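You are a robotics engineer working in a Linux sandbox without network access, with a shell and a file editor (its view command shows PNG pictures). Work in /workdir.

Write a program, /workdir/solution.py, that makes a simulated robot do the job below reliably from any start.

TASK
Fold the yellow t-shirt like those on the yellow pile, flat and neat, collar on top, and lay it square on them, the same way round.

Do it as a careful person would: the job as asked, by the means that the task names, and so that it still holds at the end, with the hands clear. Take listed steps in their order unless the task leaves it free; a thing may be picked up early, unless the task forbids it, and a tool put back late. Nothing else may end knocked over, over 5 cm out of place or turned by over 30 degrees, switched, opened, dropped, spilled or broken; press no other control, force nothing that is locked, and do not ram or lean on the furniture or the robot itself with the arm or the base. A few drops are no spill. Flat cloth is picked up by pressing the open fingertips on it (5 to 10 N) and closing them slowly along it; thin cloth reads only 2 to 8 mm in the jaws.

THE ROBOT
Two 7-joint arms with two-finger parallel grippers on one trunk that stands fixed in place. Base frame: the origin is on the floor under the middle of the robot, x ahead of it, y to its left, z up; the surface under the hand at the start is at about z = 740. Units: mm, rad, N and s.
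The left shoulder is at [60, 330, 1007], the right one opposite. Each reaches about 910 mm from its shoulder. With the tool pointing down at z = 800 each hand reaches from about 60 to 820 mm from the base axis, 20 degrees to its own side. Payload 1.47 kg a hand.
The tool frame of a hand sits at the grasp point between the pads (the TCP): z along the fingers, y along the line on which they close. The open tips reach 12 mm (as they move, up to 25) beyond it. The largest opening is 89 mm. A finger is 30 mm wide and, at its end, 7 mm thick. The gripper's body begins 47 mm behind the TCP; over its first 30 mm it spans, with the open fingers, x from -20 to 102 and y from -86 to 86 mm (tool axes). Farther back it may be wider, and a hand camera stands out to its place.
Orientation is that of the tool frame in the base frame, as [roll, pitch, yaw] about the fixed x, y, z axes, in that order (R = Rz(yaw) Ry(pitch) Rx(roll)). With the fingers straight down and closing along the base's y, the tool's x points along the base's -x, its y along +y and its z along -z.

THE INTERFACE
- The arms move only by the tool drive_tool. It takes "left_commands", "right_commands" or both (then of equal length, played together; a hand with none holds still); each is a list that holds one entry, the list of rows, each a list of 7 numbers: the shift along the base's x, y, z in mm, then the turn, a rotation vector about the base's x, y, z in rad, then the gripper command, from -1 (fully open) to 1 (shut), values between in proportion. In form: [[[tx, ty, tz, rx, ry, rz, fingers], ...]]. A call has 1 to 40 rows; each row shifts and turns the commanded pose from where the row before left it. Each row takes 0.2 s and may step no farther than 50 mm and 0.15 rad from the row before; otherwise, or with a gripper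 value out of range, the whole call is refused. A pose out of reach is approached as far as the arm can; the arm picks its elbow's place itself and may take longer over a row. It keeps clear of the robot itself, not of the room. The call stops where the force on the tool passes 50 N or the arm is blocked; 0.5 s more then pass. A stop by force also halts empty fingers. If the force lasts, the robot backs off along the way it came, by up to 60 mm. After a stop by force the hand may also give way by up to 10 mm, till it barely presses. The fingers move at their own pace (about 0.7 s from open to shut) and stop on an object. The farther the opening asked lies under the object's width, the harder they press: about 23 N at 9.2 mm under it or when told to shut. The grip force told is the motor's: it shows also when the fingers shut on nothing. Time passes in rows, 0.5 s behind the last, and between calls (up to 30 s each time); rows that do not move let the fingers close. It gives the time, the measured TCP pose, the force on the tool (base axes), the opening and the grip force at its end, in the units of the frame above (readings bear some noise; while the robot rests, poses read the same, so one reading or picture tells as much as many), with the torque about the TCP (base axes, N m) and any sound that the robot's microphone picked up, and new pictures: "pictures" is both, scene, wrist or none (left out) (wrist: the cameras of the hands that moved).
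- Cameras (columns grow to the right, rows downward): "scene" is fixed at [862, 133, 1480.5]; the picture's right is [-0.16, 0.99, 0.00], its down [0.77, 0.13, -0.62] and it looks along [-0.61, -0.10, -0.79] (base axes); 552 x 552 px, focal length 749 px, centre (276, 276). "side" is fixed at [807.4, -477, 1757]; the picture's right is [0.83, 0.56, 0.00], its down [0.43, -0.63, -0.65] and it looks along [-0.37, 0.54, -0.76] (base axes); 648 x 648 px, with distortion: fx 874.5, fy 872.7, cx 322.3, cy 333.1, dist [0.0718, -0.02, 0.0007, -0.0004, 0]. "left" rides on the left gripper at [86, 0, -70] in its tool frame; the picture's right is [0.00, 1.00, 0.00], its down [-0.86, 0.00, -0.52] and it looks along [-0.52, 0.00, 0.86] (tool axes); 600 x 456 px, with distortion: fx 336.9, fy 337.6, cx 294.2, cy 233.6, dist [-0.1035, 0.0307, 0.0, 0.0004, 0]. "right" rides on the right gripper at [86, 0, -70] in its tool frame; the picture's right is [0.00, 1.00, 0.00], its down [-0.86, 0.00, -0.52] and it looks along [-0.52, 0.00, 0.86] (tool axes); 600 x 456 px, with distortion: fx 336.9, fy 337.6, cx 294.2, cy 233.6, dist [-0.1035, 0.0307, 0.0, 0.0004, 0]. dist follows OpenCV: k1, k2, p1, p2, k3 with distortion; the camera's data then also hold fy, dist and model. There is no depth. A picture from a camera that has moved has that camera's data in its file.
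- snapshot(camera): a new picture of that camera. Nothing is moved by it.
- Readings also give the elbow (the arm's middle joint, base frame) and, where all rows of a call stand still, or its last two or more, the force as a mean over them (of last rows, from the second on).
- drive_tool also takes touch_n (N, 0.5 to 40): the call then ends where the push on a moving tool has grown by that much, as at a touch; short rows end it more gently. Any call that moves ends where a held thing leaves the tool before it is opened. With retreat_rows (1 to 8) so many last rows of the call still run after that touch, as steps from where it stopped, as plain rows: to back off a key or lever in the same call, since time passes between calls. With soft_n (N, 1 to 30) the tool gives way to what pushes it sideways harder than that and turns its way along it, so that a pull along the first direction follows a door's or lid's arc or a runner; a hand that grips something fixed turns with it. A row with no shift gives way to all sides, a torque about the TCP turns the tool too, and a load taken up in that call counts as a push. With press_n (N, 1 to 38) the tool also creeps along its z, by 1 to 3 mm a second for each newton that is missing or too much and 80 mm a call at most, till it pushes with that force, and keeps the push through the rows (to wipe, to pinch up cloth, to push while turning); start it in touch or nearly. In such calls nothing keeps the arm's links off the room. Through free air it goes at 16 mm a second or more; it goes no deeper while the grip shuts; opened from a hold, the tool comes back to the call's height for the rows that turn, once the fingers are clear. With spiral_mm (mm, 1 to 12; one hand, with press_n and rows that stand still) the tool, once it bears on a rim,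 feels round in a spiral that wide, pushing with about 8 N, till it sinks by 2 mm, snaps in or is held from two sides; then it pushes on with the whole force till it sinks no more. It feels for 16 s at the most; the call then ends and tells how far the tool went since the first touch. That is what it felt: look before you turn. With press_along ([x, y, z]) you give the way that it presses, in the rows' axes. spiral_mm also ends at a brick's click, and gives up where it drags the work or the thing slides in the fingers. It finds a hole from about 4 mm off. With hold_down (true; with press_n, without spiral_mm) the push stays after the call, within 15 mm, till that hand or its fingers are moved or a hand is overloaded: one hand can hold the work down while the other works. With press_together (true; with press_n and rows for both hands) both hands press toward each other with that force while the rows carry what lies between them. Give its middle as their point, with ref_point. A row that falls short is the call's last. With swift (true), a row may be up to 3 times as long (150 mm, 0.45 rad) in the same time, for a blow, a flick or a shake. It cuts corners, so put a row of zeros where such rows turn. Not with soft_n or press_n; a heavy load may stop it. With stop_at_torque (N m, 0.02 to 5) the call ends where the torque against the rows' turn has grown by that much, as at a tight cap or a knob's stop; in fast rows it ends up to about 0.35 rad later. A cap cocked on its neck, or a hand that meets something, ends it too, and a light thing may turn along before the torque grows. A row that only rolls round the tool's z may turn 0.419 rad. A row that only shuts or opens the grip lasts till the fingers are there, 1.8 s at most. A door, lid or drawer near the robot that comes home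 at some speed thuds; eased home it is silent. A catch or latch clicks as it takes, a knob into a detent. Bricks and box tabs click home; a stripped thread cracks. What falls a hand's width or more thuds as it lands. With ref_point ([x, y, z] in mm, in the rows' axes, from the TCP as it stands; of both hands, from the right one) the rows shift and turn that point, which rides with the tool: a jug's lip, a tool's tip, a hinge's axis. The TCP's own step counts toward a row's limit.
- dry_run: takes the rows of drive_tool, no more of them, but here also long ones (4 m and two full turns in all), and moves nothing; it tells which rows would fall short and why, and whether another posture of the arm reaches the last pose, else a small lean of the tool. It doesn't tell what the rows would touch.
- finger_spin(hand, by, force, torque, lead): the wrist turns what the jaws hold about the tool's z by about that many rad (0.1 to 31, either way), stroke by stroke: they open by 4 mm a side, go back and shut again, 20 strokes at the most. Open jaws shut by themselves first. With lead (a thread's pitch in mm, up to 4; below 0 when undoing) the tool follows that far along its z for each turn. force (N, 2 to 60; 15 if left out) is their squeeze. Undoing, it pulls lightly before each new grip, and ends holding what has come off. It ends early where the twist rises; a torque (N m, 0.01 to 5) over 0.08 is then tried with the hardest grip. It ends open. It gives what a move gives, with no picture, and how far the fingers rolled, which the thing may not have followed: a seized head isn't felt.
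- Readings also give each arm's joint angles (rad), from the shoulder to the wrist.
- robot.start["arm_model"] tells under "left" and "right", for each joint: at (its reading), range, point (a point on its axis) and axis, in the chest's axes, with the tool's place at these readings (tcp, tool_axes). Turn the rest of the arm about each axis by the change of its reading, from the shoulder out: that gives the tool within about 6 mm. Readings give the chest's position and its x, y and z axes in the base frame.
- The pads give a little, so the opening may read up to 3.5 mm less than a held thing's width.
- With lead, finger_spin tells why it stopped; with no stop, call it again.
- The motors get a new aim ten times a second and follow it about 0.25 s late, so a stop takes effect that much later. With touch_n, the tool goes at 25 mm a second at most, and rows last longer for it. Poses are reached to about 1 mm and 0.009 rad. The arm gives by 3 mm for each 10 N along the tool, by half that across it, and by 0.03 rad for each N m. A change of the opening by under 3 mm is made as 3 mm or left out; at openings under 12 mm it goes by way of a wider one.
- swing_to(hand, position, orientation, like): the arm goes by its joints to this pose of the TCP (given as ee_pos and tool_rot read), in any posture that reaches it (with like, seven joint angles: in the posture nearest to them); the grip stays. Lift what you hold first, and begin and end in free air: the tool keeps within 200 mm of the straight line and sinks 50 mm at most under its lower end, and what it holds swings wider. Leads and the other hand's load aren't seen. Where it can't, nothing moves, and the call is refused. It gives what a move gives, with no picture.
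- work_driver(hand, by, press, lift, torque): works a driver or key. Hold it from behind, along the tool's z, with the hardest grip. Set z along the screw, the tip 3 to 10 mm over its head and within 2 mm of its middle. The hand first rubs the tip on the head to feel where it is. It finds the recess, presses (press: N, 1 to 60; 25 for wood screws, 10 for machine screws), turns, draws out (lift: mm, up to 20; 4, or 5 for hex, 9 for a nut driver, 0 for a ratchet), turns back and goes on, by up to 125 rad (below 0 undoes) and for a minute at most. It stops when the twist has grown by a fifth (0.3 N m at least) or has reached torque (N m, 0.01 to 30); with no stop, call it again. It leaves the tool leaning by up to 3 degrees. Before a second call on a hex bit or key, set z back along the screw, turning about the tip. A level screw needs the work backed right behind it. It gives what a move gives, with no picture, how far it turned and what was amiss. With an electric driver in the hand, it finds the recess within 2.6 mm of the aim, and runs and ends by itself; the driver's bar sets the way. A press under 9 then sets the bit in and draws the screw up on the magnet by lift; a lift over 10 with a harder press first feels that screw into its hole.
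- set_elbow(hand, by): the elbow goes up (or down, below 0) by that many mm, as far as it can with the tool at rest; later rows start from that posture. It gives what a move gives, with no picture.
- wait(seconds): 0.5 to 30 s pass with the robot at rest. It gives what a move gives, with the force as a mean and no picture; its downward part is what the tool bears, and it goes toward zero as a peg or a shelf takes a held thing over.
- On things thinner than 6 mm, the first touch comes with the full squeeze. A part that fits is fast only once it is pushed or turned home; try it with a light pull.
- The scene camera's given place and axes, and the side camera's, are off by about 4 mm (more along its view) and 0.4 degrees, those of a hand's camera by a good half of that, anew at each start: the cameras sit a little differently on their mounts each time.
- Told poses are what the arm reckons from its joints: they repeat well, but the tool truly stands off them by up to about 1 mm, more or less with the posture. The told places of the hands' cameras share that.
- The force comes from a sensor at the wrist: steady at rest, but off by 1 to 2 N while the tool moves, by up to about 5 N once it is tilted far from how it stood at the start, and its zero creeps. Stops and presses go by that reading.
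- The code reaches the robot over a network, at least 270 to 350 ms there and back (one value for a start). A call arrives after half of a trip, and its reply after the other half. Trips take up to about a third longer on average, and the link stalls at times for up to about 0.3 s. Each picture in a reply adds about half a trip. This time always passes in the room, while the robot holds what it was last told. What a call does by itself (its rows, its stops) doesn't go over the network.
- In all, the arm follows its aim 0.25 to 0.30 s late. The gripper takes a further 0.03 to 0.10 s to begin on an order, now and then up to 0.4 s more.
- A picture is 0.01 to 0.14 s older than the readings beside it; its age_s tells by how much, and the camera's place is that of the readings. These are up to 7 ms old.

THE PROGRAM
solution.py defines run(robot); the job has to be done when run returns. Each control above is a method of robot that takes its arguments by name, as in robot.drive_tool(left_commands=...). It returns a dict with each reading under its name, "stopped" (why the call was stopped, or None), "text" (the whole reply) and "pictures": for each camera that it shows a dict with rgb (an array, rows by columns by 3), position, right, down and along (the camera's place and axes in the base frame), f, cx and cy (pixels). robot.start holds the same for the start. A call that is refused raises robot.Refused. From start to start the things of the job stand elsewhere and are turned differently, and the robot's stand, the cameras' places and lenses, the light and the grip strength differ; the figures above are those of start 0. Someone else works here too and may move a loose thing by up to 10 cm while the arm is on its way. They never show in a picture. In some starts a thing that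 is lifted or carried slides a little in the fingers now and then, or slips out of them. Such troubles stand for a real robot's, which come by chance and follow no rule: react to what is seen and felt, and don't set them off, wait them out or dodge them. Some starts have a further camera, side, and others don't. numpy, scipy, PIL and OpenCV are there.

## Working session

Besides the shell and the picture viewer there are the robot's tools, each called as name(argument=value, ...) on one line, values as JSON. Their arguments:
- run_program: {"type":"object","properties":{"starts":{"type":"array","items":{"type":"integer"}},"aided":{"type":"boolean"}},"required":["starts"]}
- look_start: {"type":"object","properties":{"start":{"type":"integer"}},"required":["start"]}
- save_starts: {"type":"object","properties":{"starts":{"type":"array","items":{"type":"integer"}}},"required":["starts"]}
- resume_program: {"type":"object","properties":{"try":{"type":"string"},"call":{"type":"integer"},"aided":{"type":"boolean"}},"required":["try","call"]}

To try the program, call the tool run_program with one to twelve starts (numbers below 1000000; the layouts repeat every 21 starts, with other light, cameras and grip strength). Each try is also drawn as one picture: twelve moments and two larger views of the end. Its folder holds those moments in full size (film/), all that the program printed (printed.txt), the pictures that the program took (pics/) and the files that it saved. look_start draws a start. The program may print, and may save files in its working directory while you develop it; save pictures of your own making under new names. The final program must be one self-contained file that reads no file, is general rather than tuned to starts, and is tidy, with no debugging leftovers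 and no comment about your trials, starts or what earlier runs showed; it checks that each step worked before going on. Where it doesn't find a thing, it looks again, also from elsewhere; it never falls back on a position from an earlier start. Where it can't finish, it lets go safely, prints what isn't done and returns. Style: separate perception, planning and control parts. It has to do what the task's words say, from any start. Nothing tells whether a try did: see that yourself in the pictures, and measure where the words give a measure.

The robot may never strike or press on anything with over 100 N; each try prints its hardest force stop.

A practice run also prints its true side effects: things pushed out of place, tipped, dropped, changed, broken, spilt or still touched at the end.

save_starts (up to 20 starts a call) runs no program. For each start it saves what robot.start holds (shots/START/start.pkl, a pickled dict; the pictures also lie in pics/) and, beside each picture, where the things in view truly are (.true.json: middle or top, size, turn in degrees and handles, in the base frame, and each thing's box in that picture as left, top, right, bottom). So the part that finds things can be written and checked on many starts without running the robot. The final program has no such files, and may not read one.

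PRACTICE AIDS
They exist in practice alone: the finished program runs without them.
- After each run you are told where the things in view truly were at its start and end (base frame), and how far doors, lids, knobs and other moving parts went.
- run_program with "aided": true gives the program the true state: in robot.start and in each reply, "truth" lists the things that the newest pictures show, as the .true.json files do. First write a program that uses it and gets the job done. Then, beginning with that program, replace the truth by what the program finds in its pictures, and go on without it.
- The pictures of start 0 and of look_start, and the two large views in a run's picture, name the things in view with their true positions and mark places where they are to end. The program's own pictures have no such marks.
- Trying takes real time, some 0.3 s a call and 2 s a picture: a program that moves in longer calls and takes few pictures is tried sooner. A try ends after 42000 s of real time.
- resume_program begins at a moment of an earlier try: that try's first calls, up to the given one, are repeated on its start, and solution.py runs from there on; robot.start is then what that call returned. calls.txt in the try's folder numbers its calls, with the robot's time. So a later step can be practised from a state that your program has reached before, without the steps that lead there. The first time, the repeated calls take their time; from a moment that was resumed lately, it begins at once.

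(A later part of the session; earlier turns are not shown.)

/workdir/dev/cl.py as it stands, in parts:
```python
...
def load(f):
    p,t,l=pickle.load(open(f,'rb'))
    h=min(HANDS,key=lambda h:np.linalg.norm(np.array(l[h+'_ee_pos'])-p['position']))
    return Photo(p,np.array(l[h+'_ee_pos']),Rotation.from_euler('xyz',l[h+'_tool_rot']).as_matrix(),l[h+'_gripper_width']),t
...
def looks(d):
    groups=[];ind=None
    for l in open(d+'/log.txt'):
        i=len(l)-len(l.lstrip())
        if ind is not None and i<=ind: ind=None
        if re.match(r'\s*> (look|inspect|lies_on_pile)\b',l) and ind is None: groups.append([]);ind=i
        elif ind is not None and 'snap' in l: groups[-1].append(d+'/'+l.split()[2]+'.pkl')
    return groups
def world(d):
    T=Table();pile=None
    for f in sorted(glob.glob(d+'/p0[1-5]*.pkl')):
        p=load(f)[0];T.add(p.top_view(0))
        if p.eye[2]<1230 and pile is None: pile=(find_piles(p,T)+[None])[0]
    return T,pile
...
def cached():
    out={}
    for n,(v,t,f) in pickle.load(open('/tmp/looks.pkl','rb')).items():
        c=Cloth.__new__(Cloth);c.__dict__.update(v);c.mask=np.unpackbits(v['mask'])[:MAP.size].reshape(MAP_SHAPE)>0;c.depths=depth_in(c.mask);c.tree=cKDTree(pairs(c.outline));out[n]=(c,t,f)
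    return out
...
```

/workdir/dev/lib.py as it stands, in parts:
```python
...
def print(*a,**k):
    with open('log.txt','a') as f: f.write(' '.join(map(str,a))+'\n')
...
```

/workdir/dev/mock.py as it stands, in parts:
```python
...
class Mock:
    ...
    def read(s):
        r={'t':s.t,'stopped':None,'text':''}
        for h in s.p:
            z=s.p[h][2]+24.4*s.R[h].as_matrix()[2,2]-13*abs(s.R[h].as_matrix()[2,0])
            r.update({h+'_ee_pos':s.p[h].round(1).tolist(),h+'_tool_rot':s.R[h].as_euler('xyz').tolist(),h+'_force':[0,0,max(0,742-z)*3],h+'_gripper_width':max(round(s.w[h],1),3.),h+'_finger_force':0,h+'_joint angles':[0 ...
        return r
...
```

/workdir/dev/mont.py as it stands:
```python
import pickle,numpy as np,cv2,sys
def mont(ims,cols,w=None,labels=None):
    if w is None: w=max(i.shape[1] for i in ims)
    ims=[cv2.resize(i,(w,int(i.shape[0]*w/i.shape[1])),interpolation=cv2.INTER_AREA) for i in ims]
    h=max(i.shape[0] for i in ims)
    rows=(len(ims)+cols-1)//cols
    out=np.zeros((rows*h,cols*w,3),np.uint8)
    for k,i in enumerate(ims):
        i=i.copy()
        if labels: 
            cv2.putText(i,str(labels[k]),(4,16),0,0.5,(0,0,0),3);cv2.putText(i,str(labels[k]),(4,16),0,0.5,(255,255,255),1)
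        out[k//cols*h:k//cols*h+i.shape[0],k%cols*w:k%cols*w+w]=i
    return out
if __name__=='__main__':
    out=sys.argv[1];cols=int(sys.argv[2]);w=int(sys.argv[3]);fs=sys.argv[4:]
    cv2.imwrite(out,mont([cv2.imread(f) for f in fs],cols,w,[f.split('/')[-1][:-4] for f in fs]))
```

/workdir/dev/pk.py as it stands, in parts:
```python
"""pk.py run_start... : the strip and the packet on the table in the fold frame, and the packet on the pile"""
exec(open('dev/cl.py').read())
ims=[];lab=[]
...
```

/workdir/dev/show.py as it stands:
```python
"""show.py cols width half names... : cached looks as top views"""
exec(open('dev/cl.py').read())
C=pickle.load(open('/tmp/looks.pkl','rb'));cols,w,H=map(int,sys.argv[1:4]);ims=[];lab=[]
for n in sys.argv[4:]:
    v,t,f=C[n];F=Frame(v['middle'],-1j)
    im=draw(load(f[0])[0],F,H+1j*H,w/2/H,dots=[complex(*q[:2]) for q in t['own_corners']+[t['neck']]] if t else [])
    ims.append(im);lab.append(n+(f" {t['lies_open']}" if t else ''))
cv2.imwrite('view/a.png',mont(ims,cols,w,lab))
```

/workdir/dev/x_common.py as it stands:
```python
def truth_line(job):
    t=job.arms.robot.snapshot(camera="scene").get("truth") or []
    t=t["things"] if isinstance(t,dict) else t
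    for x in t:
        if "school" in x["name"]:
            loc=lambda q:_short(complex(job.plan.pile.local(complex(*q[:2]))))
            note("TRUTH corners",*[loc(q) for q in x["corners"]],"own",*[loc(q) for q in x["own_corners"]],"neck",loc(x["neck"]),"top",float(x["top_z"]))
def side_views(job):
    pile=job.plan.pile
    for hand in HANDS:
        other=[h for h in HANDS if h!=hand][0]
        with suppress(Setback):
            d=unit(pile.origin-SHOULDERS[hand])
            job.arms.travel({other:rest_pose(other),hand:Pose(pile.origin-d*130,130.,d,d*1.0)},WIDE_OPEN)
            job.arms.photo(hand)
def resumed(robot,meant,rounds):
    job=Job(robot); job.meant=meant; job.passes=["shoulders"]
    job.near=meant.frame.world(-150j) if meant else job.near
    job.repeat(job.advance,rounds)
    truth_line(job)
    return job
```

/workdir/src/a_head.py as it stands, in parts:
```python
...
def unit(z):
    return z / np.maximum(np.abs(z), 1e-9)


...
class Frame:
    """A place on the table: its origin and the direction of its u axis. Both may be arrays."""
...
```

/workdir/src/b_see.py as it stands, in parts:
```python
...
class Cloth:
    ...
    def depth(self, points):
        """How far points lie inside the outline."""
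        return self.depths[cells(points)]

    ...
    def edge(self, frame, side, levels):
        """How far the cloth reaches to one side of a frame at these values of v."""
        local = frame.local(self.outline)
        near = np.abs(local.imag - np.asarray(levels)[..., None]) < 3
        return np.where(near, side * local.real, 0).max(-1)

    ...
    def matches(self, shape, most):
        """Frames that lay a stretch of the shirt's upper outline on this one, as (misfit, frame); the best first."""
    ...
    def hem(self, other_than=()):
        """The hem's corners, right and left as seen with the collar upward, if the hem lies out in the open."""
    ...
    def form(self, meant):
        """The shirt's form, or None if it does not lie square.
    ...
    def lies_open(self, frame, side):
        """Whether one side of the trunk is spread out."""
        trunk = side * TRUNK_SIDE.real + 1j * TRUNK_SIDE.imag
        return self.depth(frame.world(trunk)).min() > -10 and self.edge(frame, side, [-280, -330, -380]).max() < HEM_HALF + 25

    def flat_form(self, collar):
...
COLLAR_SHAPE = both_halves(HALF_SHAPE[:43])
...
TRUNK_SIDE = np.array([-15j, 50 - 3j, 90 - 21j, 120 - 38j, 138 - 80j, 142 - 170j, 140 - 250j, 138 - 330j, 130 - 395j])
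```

View /workdir/view/a.png

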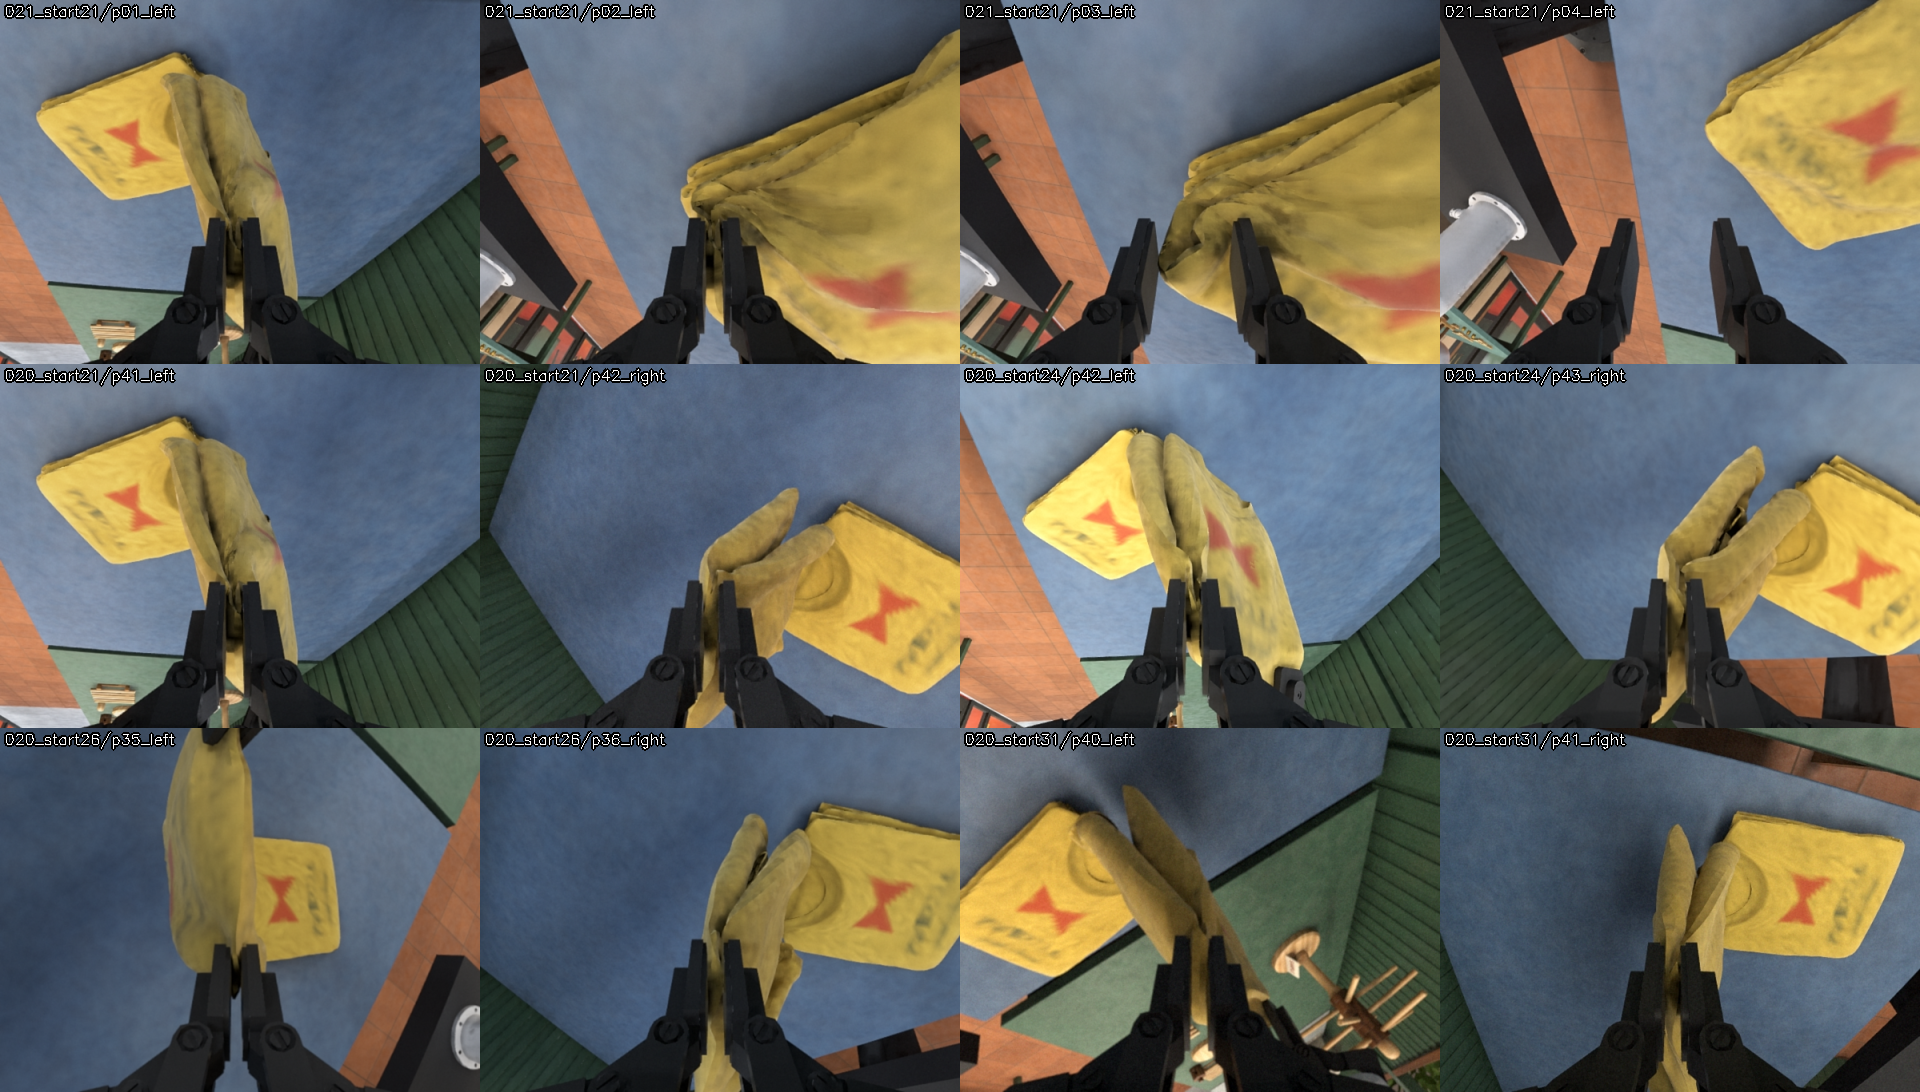

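```bash
cd /workdir; K=$(python -c "
import pickle
print(' '.join(k for k in pickle.load(open('/tmp/looks.pkl','rb')) if k.startswith('020/39')))"); echo $K; python dev/show.py 5 380 330 $K
```

```text
020/39/1 020/39/2 020/39/3 020/39/4 020/39/5 020/39/6 020/39/7 020/39/8 020/39/9 020/39/10 020/39/11 020/39/12 020/39/13 020/39/14
```

View /workdir/view/a.png

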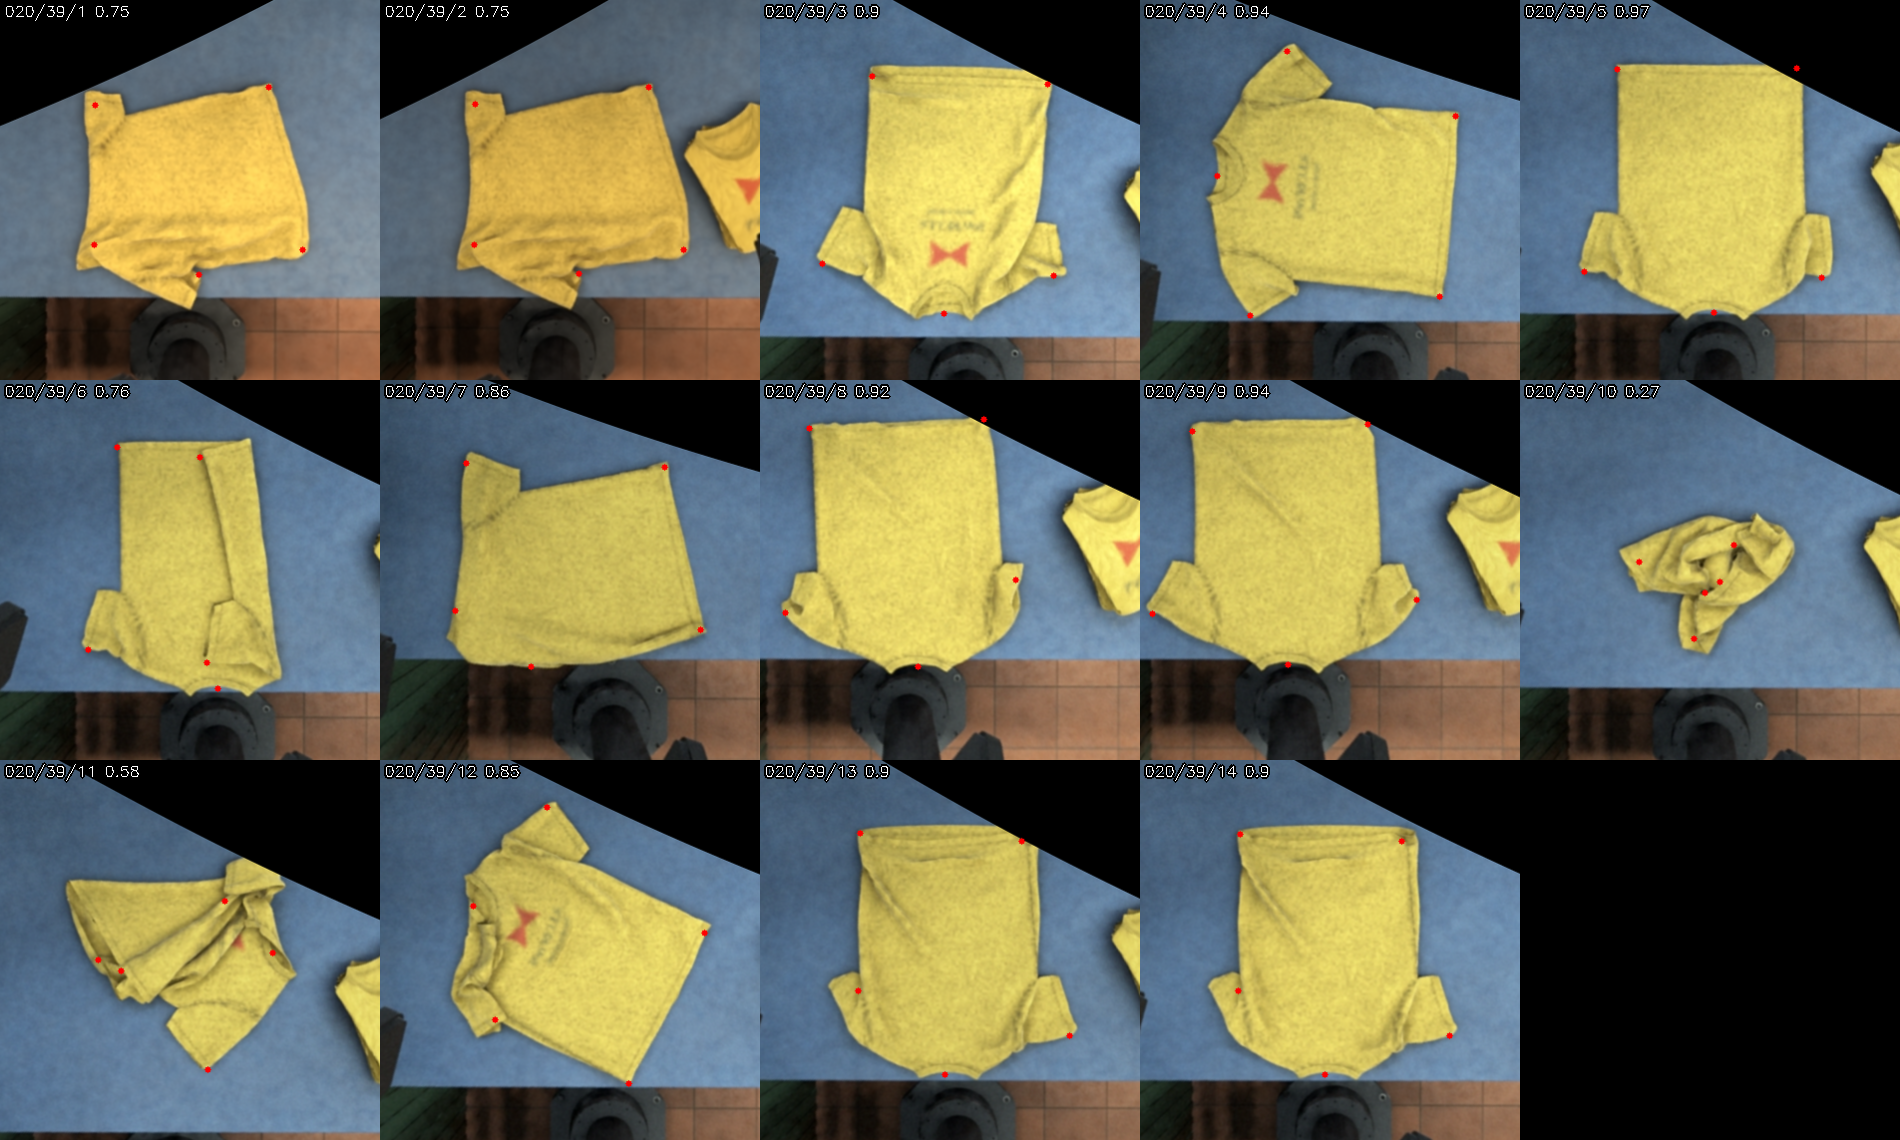

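```bash
cd /workdir; python - <<'E'
exec(open('dev/cl.py').read())
def note(*a): print(*a)
C=cached()
for n in ['020/39/5','020/39/8','020/39/9','020/39/13']:
    c,t,f=C[n]
    print(n,'hem',c.hem(),'collar',[(round(m,2),np.round(F.origin),round(np.degrees(np.angle(F.turn)))) for m,F in c.matches(COLLAR_SHAPE,8)], t['neck'])
    print(c.form(None))
    for m,F in c.matches(COLLAR_SHAPE,8)[:1]:
        h=c.hem()
        if h: 
            fr=Frame(F.origin,-1j*unit(F.origin-np.mean(h))); print([c.edge(fr,s,[-80,-100,-120,-140]).round() for s in (1,-1)],[ (c.lies_open(fr,s), c.depth(fr.world(s*TRUNK_SIDE.real+1j*TRUNK_SIDE.imag)).round()) for s in (1,-1)]); print(c.flat_form(F))
E
```

```text
020/39/5 hem (np.complex128(858.9683097328857+189.5513002931241j), np.complex128(859.9999828500155-118.47305960077807j)) collar [(2.74, np.complex128(419+22j), 89), (4.61, np.complex128(475+201j), 61), (4.61, np.complex128(469-131j), 122), (5.03, np.complex128(765-140j), -178), (5.27, np.complex128(869+28j), -90), (5.29, np.complex128(713+198j), 0), (5.39, np.complex128(439+127j), 65), (5.77, np.complex128(789+198j), -1)] [429.0, 23.0, 742.0]
flat 0.054852452315415155 440.78668776544055 320.28071811409785 10.007877138016 1136.0
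Form(frame=Frame(origin=np.complex128(429.72150481451706+22.33698616224594j), turn=np.complex128(-0.03070511005788633+0.9995284869458863j)), length=430.0, folded=())
[array([185., 231., 227., 222.]), array([206., 208., 209., 207.])] [(np.True_, array([-1.,  3., -1.,  1., 26., 27., 19., 19., 25.], dtype=float32)), (np.True_, array([-1.,  9.,  1.,  3., 23., 25., 23., 25., 33.], dtype=float32))]
flat 0.054852452315415155 440.78668776544055 320.28071811409785 10.007877138016 1136.0
Form(frame=Frame(origin=np.complex128(429.72150481451706+22.33698616224594j), turn=np.complex128(-0.03070511005788633+0.9995284869458863j)), length=430.0, folded=())
020/39/8 hem (np.complex128(833.2196774738906+185.30056159549568j), np.complex128(849.0391507633717-112.06104630748142j)) collar [(3.83, np.complex128(402+1j), 89), (4.45, np.complex128(423+107j), 68), (4.67, np.complex128(852-46j), -87), (5.29, np.complex128(848+37j), -88), (5.5, np.complex128(762+191j), 1), (5.94, np.complex128(846+112j), -88)] [413.0, 1.0, 741.0]
None
[array([188., 208., 222., 225.]), array([177., 186., 187., 189.])] [(np.False_, array([  3.,   1.,  -9., -11.,  23.,  30.,  17.,  15.,  21.],
      dtype=float32)), (np.True_, array([ 3.,  6.,  2.,  5., 30., 25., 23., 25., 31.], dtype=float32))]
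flat 0.09027074218655314 438.2477205793318 310.34769301652847 12.283673783470192 1268.0
None
020/39/9 hem (np.complex128(832.1736412344434+192.96055781249785j), np.complex128(840.8992330889766-109.42929888525985j)) collar [(2.12, np.complex128(405+23j), 87), (4.47, np.complex128(431+128j), 65), (4.87, np.complex128(852-36j), -89), (5.04, np.complex128(761+198j), 3), (5.42, np.complex128(849+120j), -87), (5.48, np.complex128(753-136j), -175)] [417.0, 25.0, 742.0]
flat 0.08922915267594819 438.1530235727958 314.39238502014865 7.064505460267242 1284.0
None
[array([188., 213., 242., 234.]), array([204., 220., 230., 221.])] [(np.False_, array([  1.,   1., -12., -11.,  22.,  30.,  13.,  11.,  21.],
      dtype=float32)), (np.True_, array([ 1.,  7.,  5.,  7., 40., 28., 27., 29., 32.], dtype=float32))]
flat 0.08922915267594819 438.1530235727958 314.39238502014865 7.064505460267242 1284.0
None
020/39/13 hem (np.complex128(858.5690883131207+189.9693968817384j), np.complex128(857.9862064553095-109.0749013586062j)) collar [(3.69, np.complex128(430+36j), 89), (4.69, np.complex128(779-131j), -176), (4.98, np.complex128(790+196j), -1), (5.36, np.complex128(877-34j), -94), (5.56, np.complex128(879+63j), -89), (5.64, np.complex128(877+100j), -88), (6.24, np.complex128(480-121j), 109), (6.82, np.complex128(457-72j), 119)] [436.0, 39.0, 742.0]
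flat 0.026667282026491986 440.8350239198706 306.17738922479657 6.5254846586129815 4876.0
None
[array([168., 177., 185., 194.]), array([225., 221., 214., 209.])] [(np.True_, array([ 3., -2., -5., -5., 21., 21., 13.,  9., 17.], dtype=float32)), (np.True_, array([ 3.,  5., -3., -5., 21., 21., 21., 25., 31.], dtype=float32))]
flat 0.026667282026491986 440.8350239198706 306.17738922479657 6.5254846586129815 4876.0
None
```

```bash
cd /workdir; cat dev/build.sh dev/xb.sh dev/v7.py; ls dev; grep -n -i -B7 -A3 "force" runs/018_start16/log.txt | cut -c1-300 | head -40;  grep -n -i -B7 -A3 "force" runs/011_start13/log.txt | cut -c1-300 | head -50
```

```text
#!/bin/bash
cd /workdir
if [ "$1" = final ]; then cat src/[a-e]_*.py > solution.py; else cat src/[a-e]_*.py dev/hooks.py $1 > solution.py; fi
python -m py_compile solution.py && wc -l solution.py
cd /workdir; cat dev/x_common.py $1 > /tmp/variant.py; bash dev/build.sh /tmp/variant.py
def variant(robot):
    P.update(rounds=13, halt=True)
    lop=Job.lies_on_pile
    def lies(s):
        r=lop(s); truth_line(s); return r
    Job.lies_on_pile=lies
ba.py
build.sh
cache.py
cl.py
e1.py
e2.py
e3.py
e4.py
e5.py
e6.py
fd.py
feas.py
fin.py
hooks.py
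lay.py
lib.py
mock.py
mock_script.py
mont.py
msum.sh
ov.py
pk.py
pl.py
pp.py
sheet.py
show.py
src_v1
src_v2
src_v3
src_v4
stack.py
sum.sh
t10.py
t11.py
t16.py
t2.py
t3.py
t4.py
t5.py
t6.py
t7.py
t8.py
t9.py
t_pile.py
t_see.py
t_tip.py
top.py
tr.py
v0.py
v1.py
v2.py
v3.py
v4.py
v5.py
v6.py
v7.py
v8.py
x1.py
x3.py
x_common.py
xb.sh
19-    > take {l:P[(377,245) h0 yaw-69 lean0.20@-69] r:P[(463,19) h0 yaw111 lean0.20@111]} 40.00 8.00
20-      #11 drive9 t=20.4/16 l:[347.4 258.4 936.8]F[-0.5 -0.1  0.1]w40.5 J[-0.3 -0.   1.  -1. ] ey408 r:[442.   -6.1 936.5]F[-0.2  0.1 -0.1]w39.6 J[ 0.2  0.2  1.  -1.4] ey-288  
21-      #12 drive2 t=21.8/17 l:[375.1 250.  876.6]F[ 0.   0.2 -0.2]w40.5 J[-0.4  0.   0.7 -1.1] ey387 r:[464.1  15.9 876.7]F[ 0.3  0.  -0.3]w39.6 J[ 0.2  0.2  0.8 -1.4] ey-266  
22-      #13 snap p05_left open=0.24
23-      #14 snap p06_right open=0.24
24-      #15 drive2 t=24.4/20 l:[375.9 249.8 818.7]F[-0.2  0.  -0.3]w40.5 J[-0.4  0.1  0.5 -1.2] ey367 r:[464.3  13.7 819.8]F[-0.1  0.1  0.3]w39.6 J[ 0.2  0.2  0.7 -1.4] ey-255  
25-      #16 drive5 t=27.1/30 l:[375.6 250.1 774.9]F[0.  0.1 0.2]w40.5 J[-0.5  0.5  0.3 -1.4] ey337 r:[463.6  13.3 774.3]F[0.  0.2 0. ]w39.6 J[ 0.2  0.2  0.6 -1.4] ey-246  
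26:      #17 drive12 t=29.4/54 l:[376.7 250.6 767.2]F[0.  0.6 1.4]w31.3 J[-0.5  0.5  0.3 -1.5] ey327 r:[464.2  13.6 767.6]F[-0.1  0.2  0.5]w34.3 J[ 0.2  0.2  0.6 -1.4] ey-244 STOP stopped in row 6 (left hand): the force on the tool passed its limit at 50 N (the readings are from after the stop); the
27-      !! take Setback('a pinch took no cloth')
28-    !! shake_out Setback('a pinch took no cloth')
29-  !! spread Setback('a pinch took no cloth')
--
50-      #30 snap p09_left open=0.24
51-      #31 snap p10_right open=0.24
52-      #32 drive2 t=53.2/133 l:[375.4 244.1 819.9]F[-0.4 -0.3 -0.1]w40.0 J[-0.4  0.1  0.5 -1.1] ey364 r:[465.8  21.4 820.5]F[ 0.2  0.  -0.1]w40.5 J[ 0.3  0.3  0.7 -1.6] ey-265  
53-      #33 drive5 t=56.0/144 l:[375.1 244.  774.8]F[ 0.1 -0.1  0.1]w40.0 J[-0.5  0.5  0.3 -1.4] ey334 r:[466.4  18.8 775.5]F[-0.1 -0.2  0.1]w40.5 J[ 0.3  0.3  0.6 -1.7] ey-258  
54-      #34 drive12 t=67.0/281 l:[375.6 244.3 767.1]F[-3.8  0.5 10.1]w4.8 J[-0.5  0.5  0.3 -1.4] ey325 r:[467.1  20.1 769.8]F[-1.  -0.5  5.3]w4.4 J[ 0.3  0.3  0.6 -1.7] ey-257  
55-    #35 drive16 t=71.1/341 l:[ 441.9  220.5 1256.4]F[-0.1 -0.2 -0.6]w4.8 J[-0.5  0.3  1.9 -1.3] ey339 r:[ 436.8  -21.7 1253.9]F[ 0.1  0.1 -0.1]w4.4 J[ 0.3  0.2  1.6 -1. ] ey-303  
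56-    > stretch {l:P[(440,214) h490 yaw-90 lean0.30@-105] r:P[(440,-14) h490 yaw90 lean0.30@75]}
57:      #36 drive29 t=74.0/374 l:[ 441.8  258.3 1256. ]F[ 0.2 -1.7 -0.8]w4.8 J[-0.5  0.3  2.  -1.4] ey343 r:[ 436.6  -59.1 1254.9]F[ 0.   1.5 -0.4]w4.4 J[ 0.2  0.2  1.7 -1. ] ey-311 STOP stopped in row 10 (left hand): the force on the tool changed by as much as was asked; the commanded pose now lie
58-    < stretch 289.29
59-    tips 0.19 F[(738,90) -98] 144.65
60-    #37 drive9 t=76.9/399 l:[ 281.2  296.2 1204.4]F[-0.3 -0.8 -0.3]w4.8 J[-0.2 -0.1  1.9 -1.3] ey424 r:[ 240.9    2.3 1207.5]F[-0.1  0.2 -0.2]w4.4 J[ 0.4  0.4  1.5 -0.7] ey-351  
21-      #12 drive2 t=21.5/20 l:[287.7  70.4 876.1]F[0.  0.2 0. ]w44.8 r:[471.2 -43.5 876.6]F[-0.2  0.3  0.4]w45.2  
22-      #13 snap p05_left open=0.24
23-      changed 160.00
24-      #14 snap p06_right open=0.24
25-      changed 0.00
26-      #15 drive2 t=23.8/24 l:[287.8  70.1 820.4]F[ 0.   0.1 -0.3]w44.8 r:[470.7 -44.8 819.4]F[0.5 0.6 0.2]w45.2  
27-      #16 drive5 t=26.5/54 l:[288.1  70.7 774.6]F[ 0.2  0.  -0.3]w44.8 r:[470.6 -44.4 774.5]F[-0.1 -0.1  0. ]w45.2  
28:      #17 drive10 t=29.8/115 l:[287.   67.8 767.9]F[-6.6  2.6 13. ]w26.5 r:[472.5 -42.6 769. ]F[0.  0.4 2. ]w26.5 STOP stopped in row 7 (left hand): the force on the tool passed its limit at 88 N (the readings are from after the stop); the commanded pose is now the measured one 
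29-      !! take Setback('a pinch took no cloth')
30-    !! shake_out Setback('a pinch took no cloth')
31-  !! spread Setback('a pinch took no cloth')
--
51-      #29 drive2 t=52.0/232 l:[285.8  73.6 876.7]F[-0.1  0.2  0.1]w45.2 r:[477.  -46.3 877.3]F[-0.5  0.3  0.1]w44.8  
52-      #30 snap p09_left open=0.25
53-      changed 216.00
54-      #31 snap p10_right open=0.25
55-      changed 0.00
56-      #32 drive2 t=54.3/235 l:[286.   74.2 819.4]F[-0.4  0.1 -0.4]w45.2 r:[477.3 -46.5 819.1]F[-0.1  0.2 -0.3]w44.8  
57-      #33 drive5 t=56.9/251 l:[286.2  73.8 774.7]F[ 0.2  0.  -0.1]w45.2 r:[475.8 -46.2 774.4]F[-0.1  0.   0. ]w44.8  
58:      #34 drive10 t=61.6/323 l:[286.9  71.7 767.7]F[-5.8  3.4 14.1]w7.2 r:[478.3 -45.4 769.6]F[-0.1 -0.1  0.8]w7.9 STOP stopped in row 9 (left hand): the force on the tool passed its limit at 67 N (the readings are from after the stop); the commanded pose is now the measured one 
59-      !! take Setback('a pinch took no cloth')
60-    !! shake_out Setback('a pinch took no cloth')
61-  !! spread Setback('a pinch took no cloth')
--
84-      #48 snap p14_right open=0.24
85-      changed 0.00
86-      #49 drive2 t=86.1/485 l:[357.5 163.4 819.5]F[ 0.3  0.2 -0.3]w44.5 r:[407.3 -66.5 820.1]F[ 0.   0.1 -0.7]w45.2  
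87-      #50 drive5 t=88.8/511 l:[356.8 163.1 774.1]F[0.1 0.2 0. ]w44.5 r:[405.9 -66.6 775.8]F[-0.3  0.3  0. ]w45.2  
88-      #51 drive10 t=93.2/607 l:[356.2 163.2 767.7]F[-3.6  1.8  9.1]w4.0 r:[406.7 -66.8 768.6]F[-1.7 -0.4  5.9]w5.9  
89-    #52 drive13 t=96.7/660 l:[ 440.4  165.9 1184.7]F[ 0.1  0.2 -0.4]w4.0 r:[ 439.2  -68.8 1184.9]F[ 0.6  0.5 -0.1]w5.9  
90-    > stretch {l:P[(440,161) h420 yaw-90 lean0.20@-90] r:P[(440,-61) h420 yaw90 lean0.35@90]}
91:      #53 drive30 t=99.6/696 l:[ 440.2  210.1 1185. ]F[ 0.3 -0.8 -0.3]w4.0 r:[ 439.4 -112.9 1186.1]F[ 0.1  1.8 -0.3]w5.9 STOP stopped in row 11 (left hand): the force on the tool changed by as much as was asked; the commanded pose now lies on the row's line, as far along as the tool got 
92-    < stretch 295.69
93-    > lay Hold [0 1] F[(360,180) 60] {l:P[(440,205) h418 yaw-90 lean0.20@-90] r:P[(439,-105) h419 yaw90 lean0.35@89]}
94-      #54 drive38 t=108.9/830 l:[428.3 317.9 781.3]F[0.  0.  0.2]w4.0 r:[284.4  45.2 779.5]F[ 0.8 -0.1  1. ]w5.9  
```

```bash
cd /workdir; cat > /tmp/pf.py <<'E'
import re,glob,numpy as np
rows=[]
for f in sorted(glob.glob('runs/0[12]*/log.txt')):
    txt=open(f).read().split('\n');first=True
    for i,l in enumerate(txt):
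        if '> take {' not in l: continue
        c=[x for x in txt[i+1:i+14] if re.search(r'drive1[02] ',x)]
        sn=[k for k in range(i+1,min(i+12,len(txt))) if 'snap' in txt[k]]
        if not sn: continue
        c=[x for x in txt[sn[-1]:sn[-1]+9] if re.search(r'drive1[02] ',x)]
        if not c: continue
        x=c[0]
        for h,S in (('l',60+330j),('r',60-330j)):
            m=re.search(h+r':\[([^\]]*)\]F\[([^\]]*)\]w(\S+)( J\[([^\]]*)\])?',x)
            if not m: continue
            p=np.array(m[1].split(),float);F=np.array(m[2].split(),float)
            J=np.array(m[5].split(),float) if m[5] else [np.nan]*4
            ev='passed its limit' in x and ('(left' in x)==(h=='l')
            rows.append((abs(complex(*p[:2])-S),F[2],np.hypot(*F[:2]),J[2],ev,h=='l',first,p[2]))
        first=False
R=np.array(rows,float)
print(len(R))
for a,b in zip([0,330,360,390,420,460,520,600,700],[330,360,390,420,460,520,600,700,1000]):
    s=R[(R[:,0]>=a)&(R[:,0]<b)]
    if len(s): print(a,b,len(s),'first',int(s[:,6].sum()),'Fz mean %.1f max %.1f  >8.5: %d  events %d  bend %.2f'%(s[:,1].mean(),s[:,1].max(),(s[:,1]>8.5).sum(),s[:,4].sum(),np.nanmean(s[:,3])))
print(R[R[:,1]>8.3].round(1))
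E
python /tmp/pf.py
```

```text
931
0 330 12 first 4 Fz mean 5.1 max 10.1  >8.5: 1  events 1  bend 0.67
330 360 21 first 7 Fz mean 6.8 max 14.1  >8.5: 3  events 2  bend 0.39
360 390 33 first 7 Fz mean 5.6 max 9.0  >8.5: 2  events 0  bend 0.33
390 420 29 first 9 Fz mean 6.0 max 7.5  >8.5: 0  events 0  bend 0.39
420 460 54 first 13 Fz mean 5.7 max 8.4  >8.5: 0  events 0  bend 0.46
460 520 147 first 22 Fz mean 5.8 max 7.5  >8.5: 0  events 0  bend 0.48
520 600 131 first 14 Fz mean 5.8 max 7.6  >8.5: 0  events 0  bend 0.57
600 700 227 first 27 Fz mean 5.9 max 7.7  >8.5: 0  events 0  bend 0.71
700 1000 277 first 15 Fz mean 5.8 max 7.1  >8.5: 0  events 0  bend 0.66
[[3.468e+02 1.300e+01 7.100e+00       nan 1.000e+00 1.000e+00 1.000e+00
  7.679e+02]
 [3.438e+02 1.410e+01 6.700e+00       nan 1.000e+00 1.000e+00 0.000e+00
  7.677e+02]
 [3.399e+02 9.100e+00 4.000e+00       nan 0.000e+00 1.000e+00 0.000e+00
  7.677e+02]
 [3.891e+02 8.700e+00 1.900e+00       nan 0.000e+00 0.000e+00 0.000e+00
  7.677e+02]
 [3.803e+02 9.000e+00 2.600e+00       nan 0.000e+00 0.000e+00 0.000e+00
  7.674e+02]
 [3.270e+02 1.010e+01 3.800e+00 3.000e-01 0.000e+00 1.000e+00 0.000e+00
  7.671e+02]
 [4.490e+02 8.400e+00 1.300e+00 5.000e-01 0.000e+00 1.000e+00 1.000e+00
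  7.665e+02]]
```

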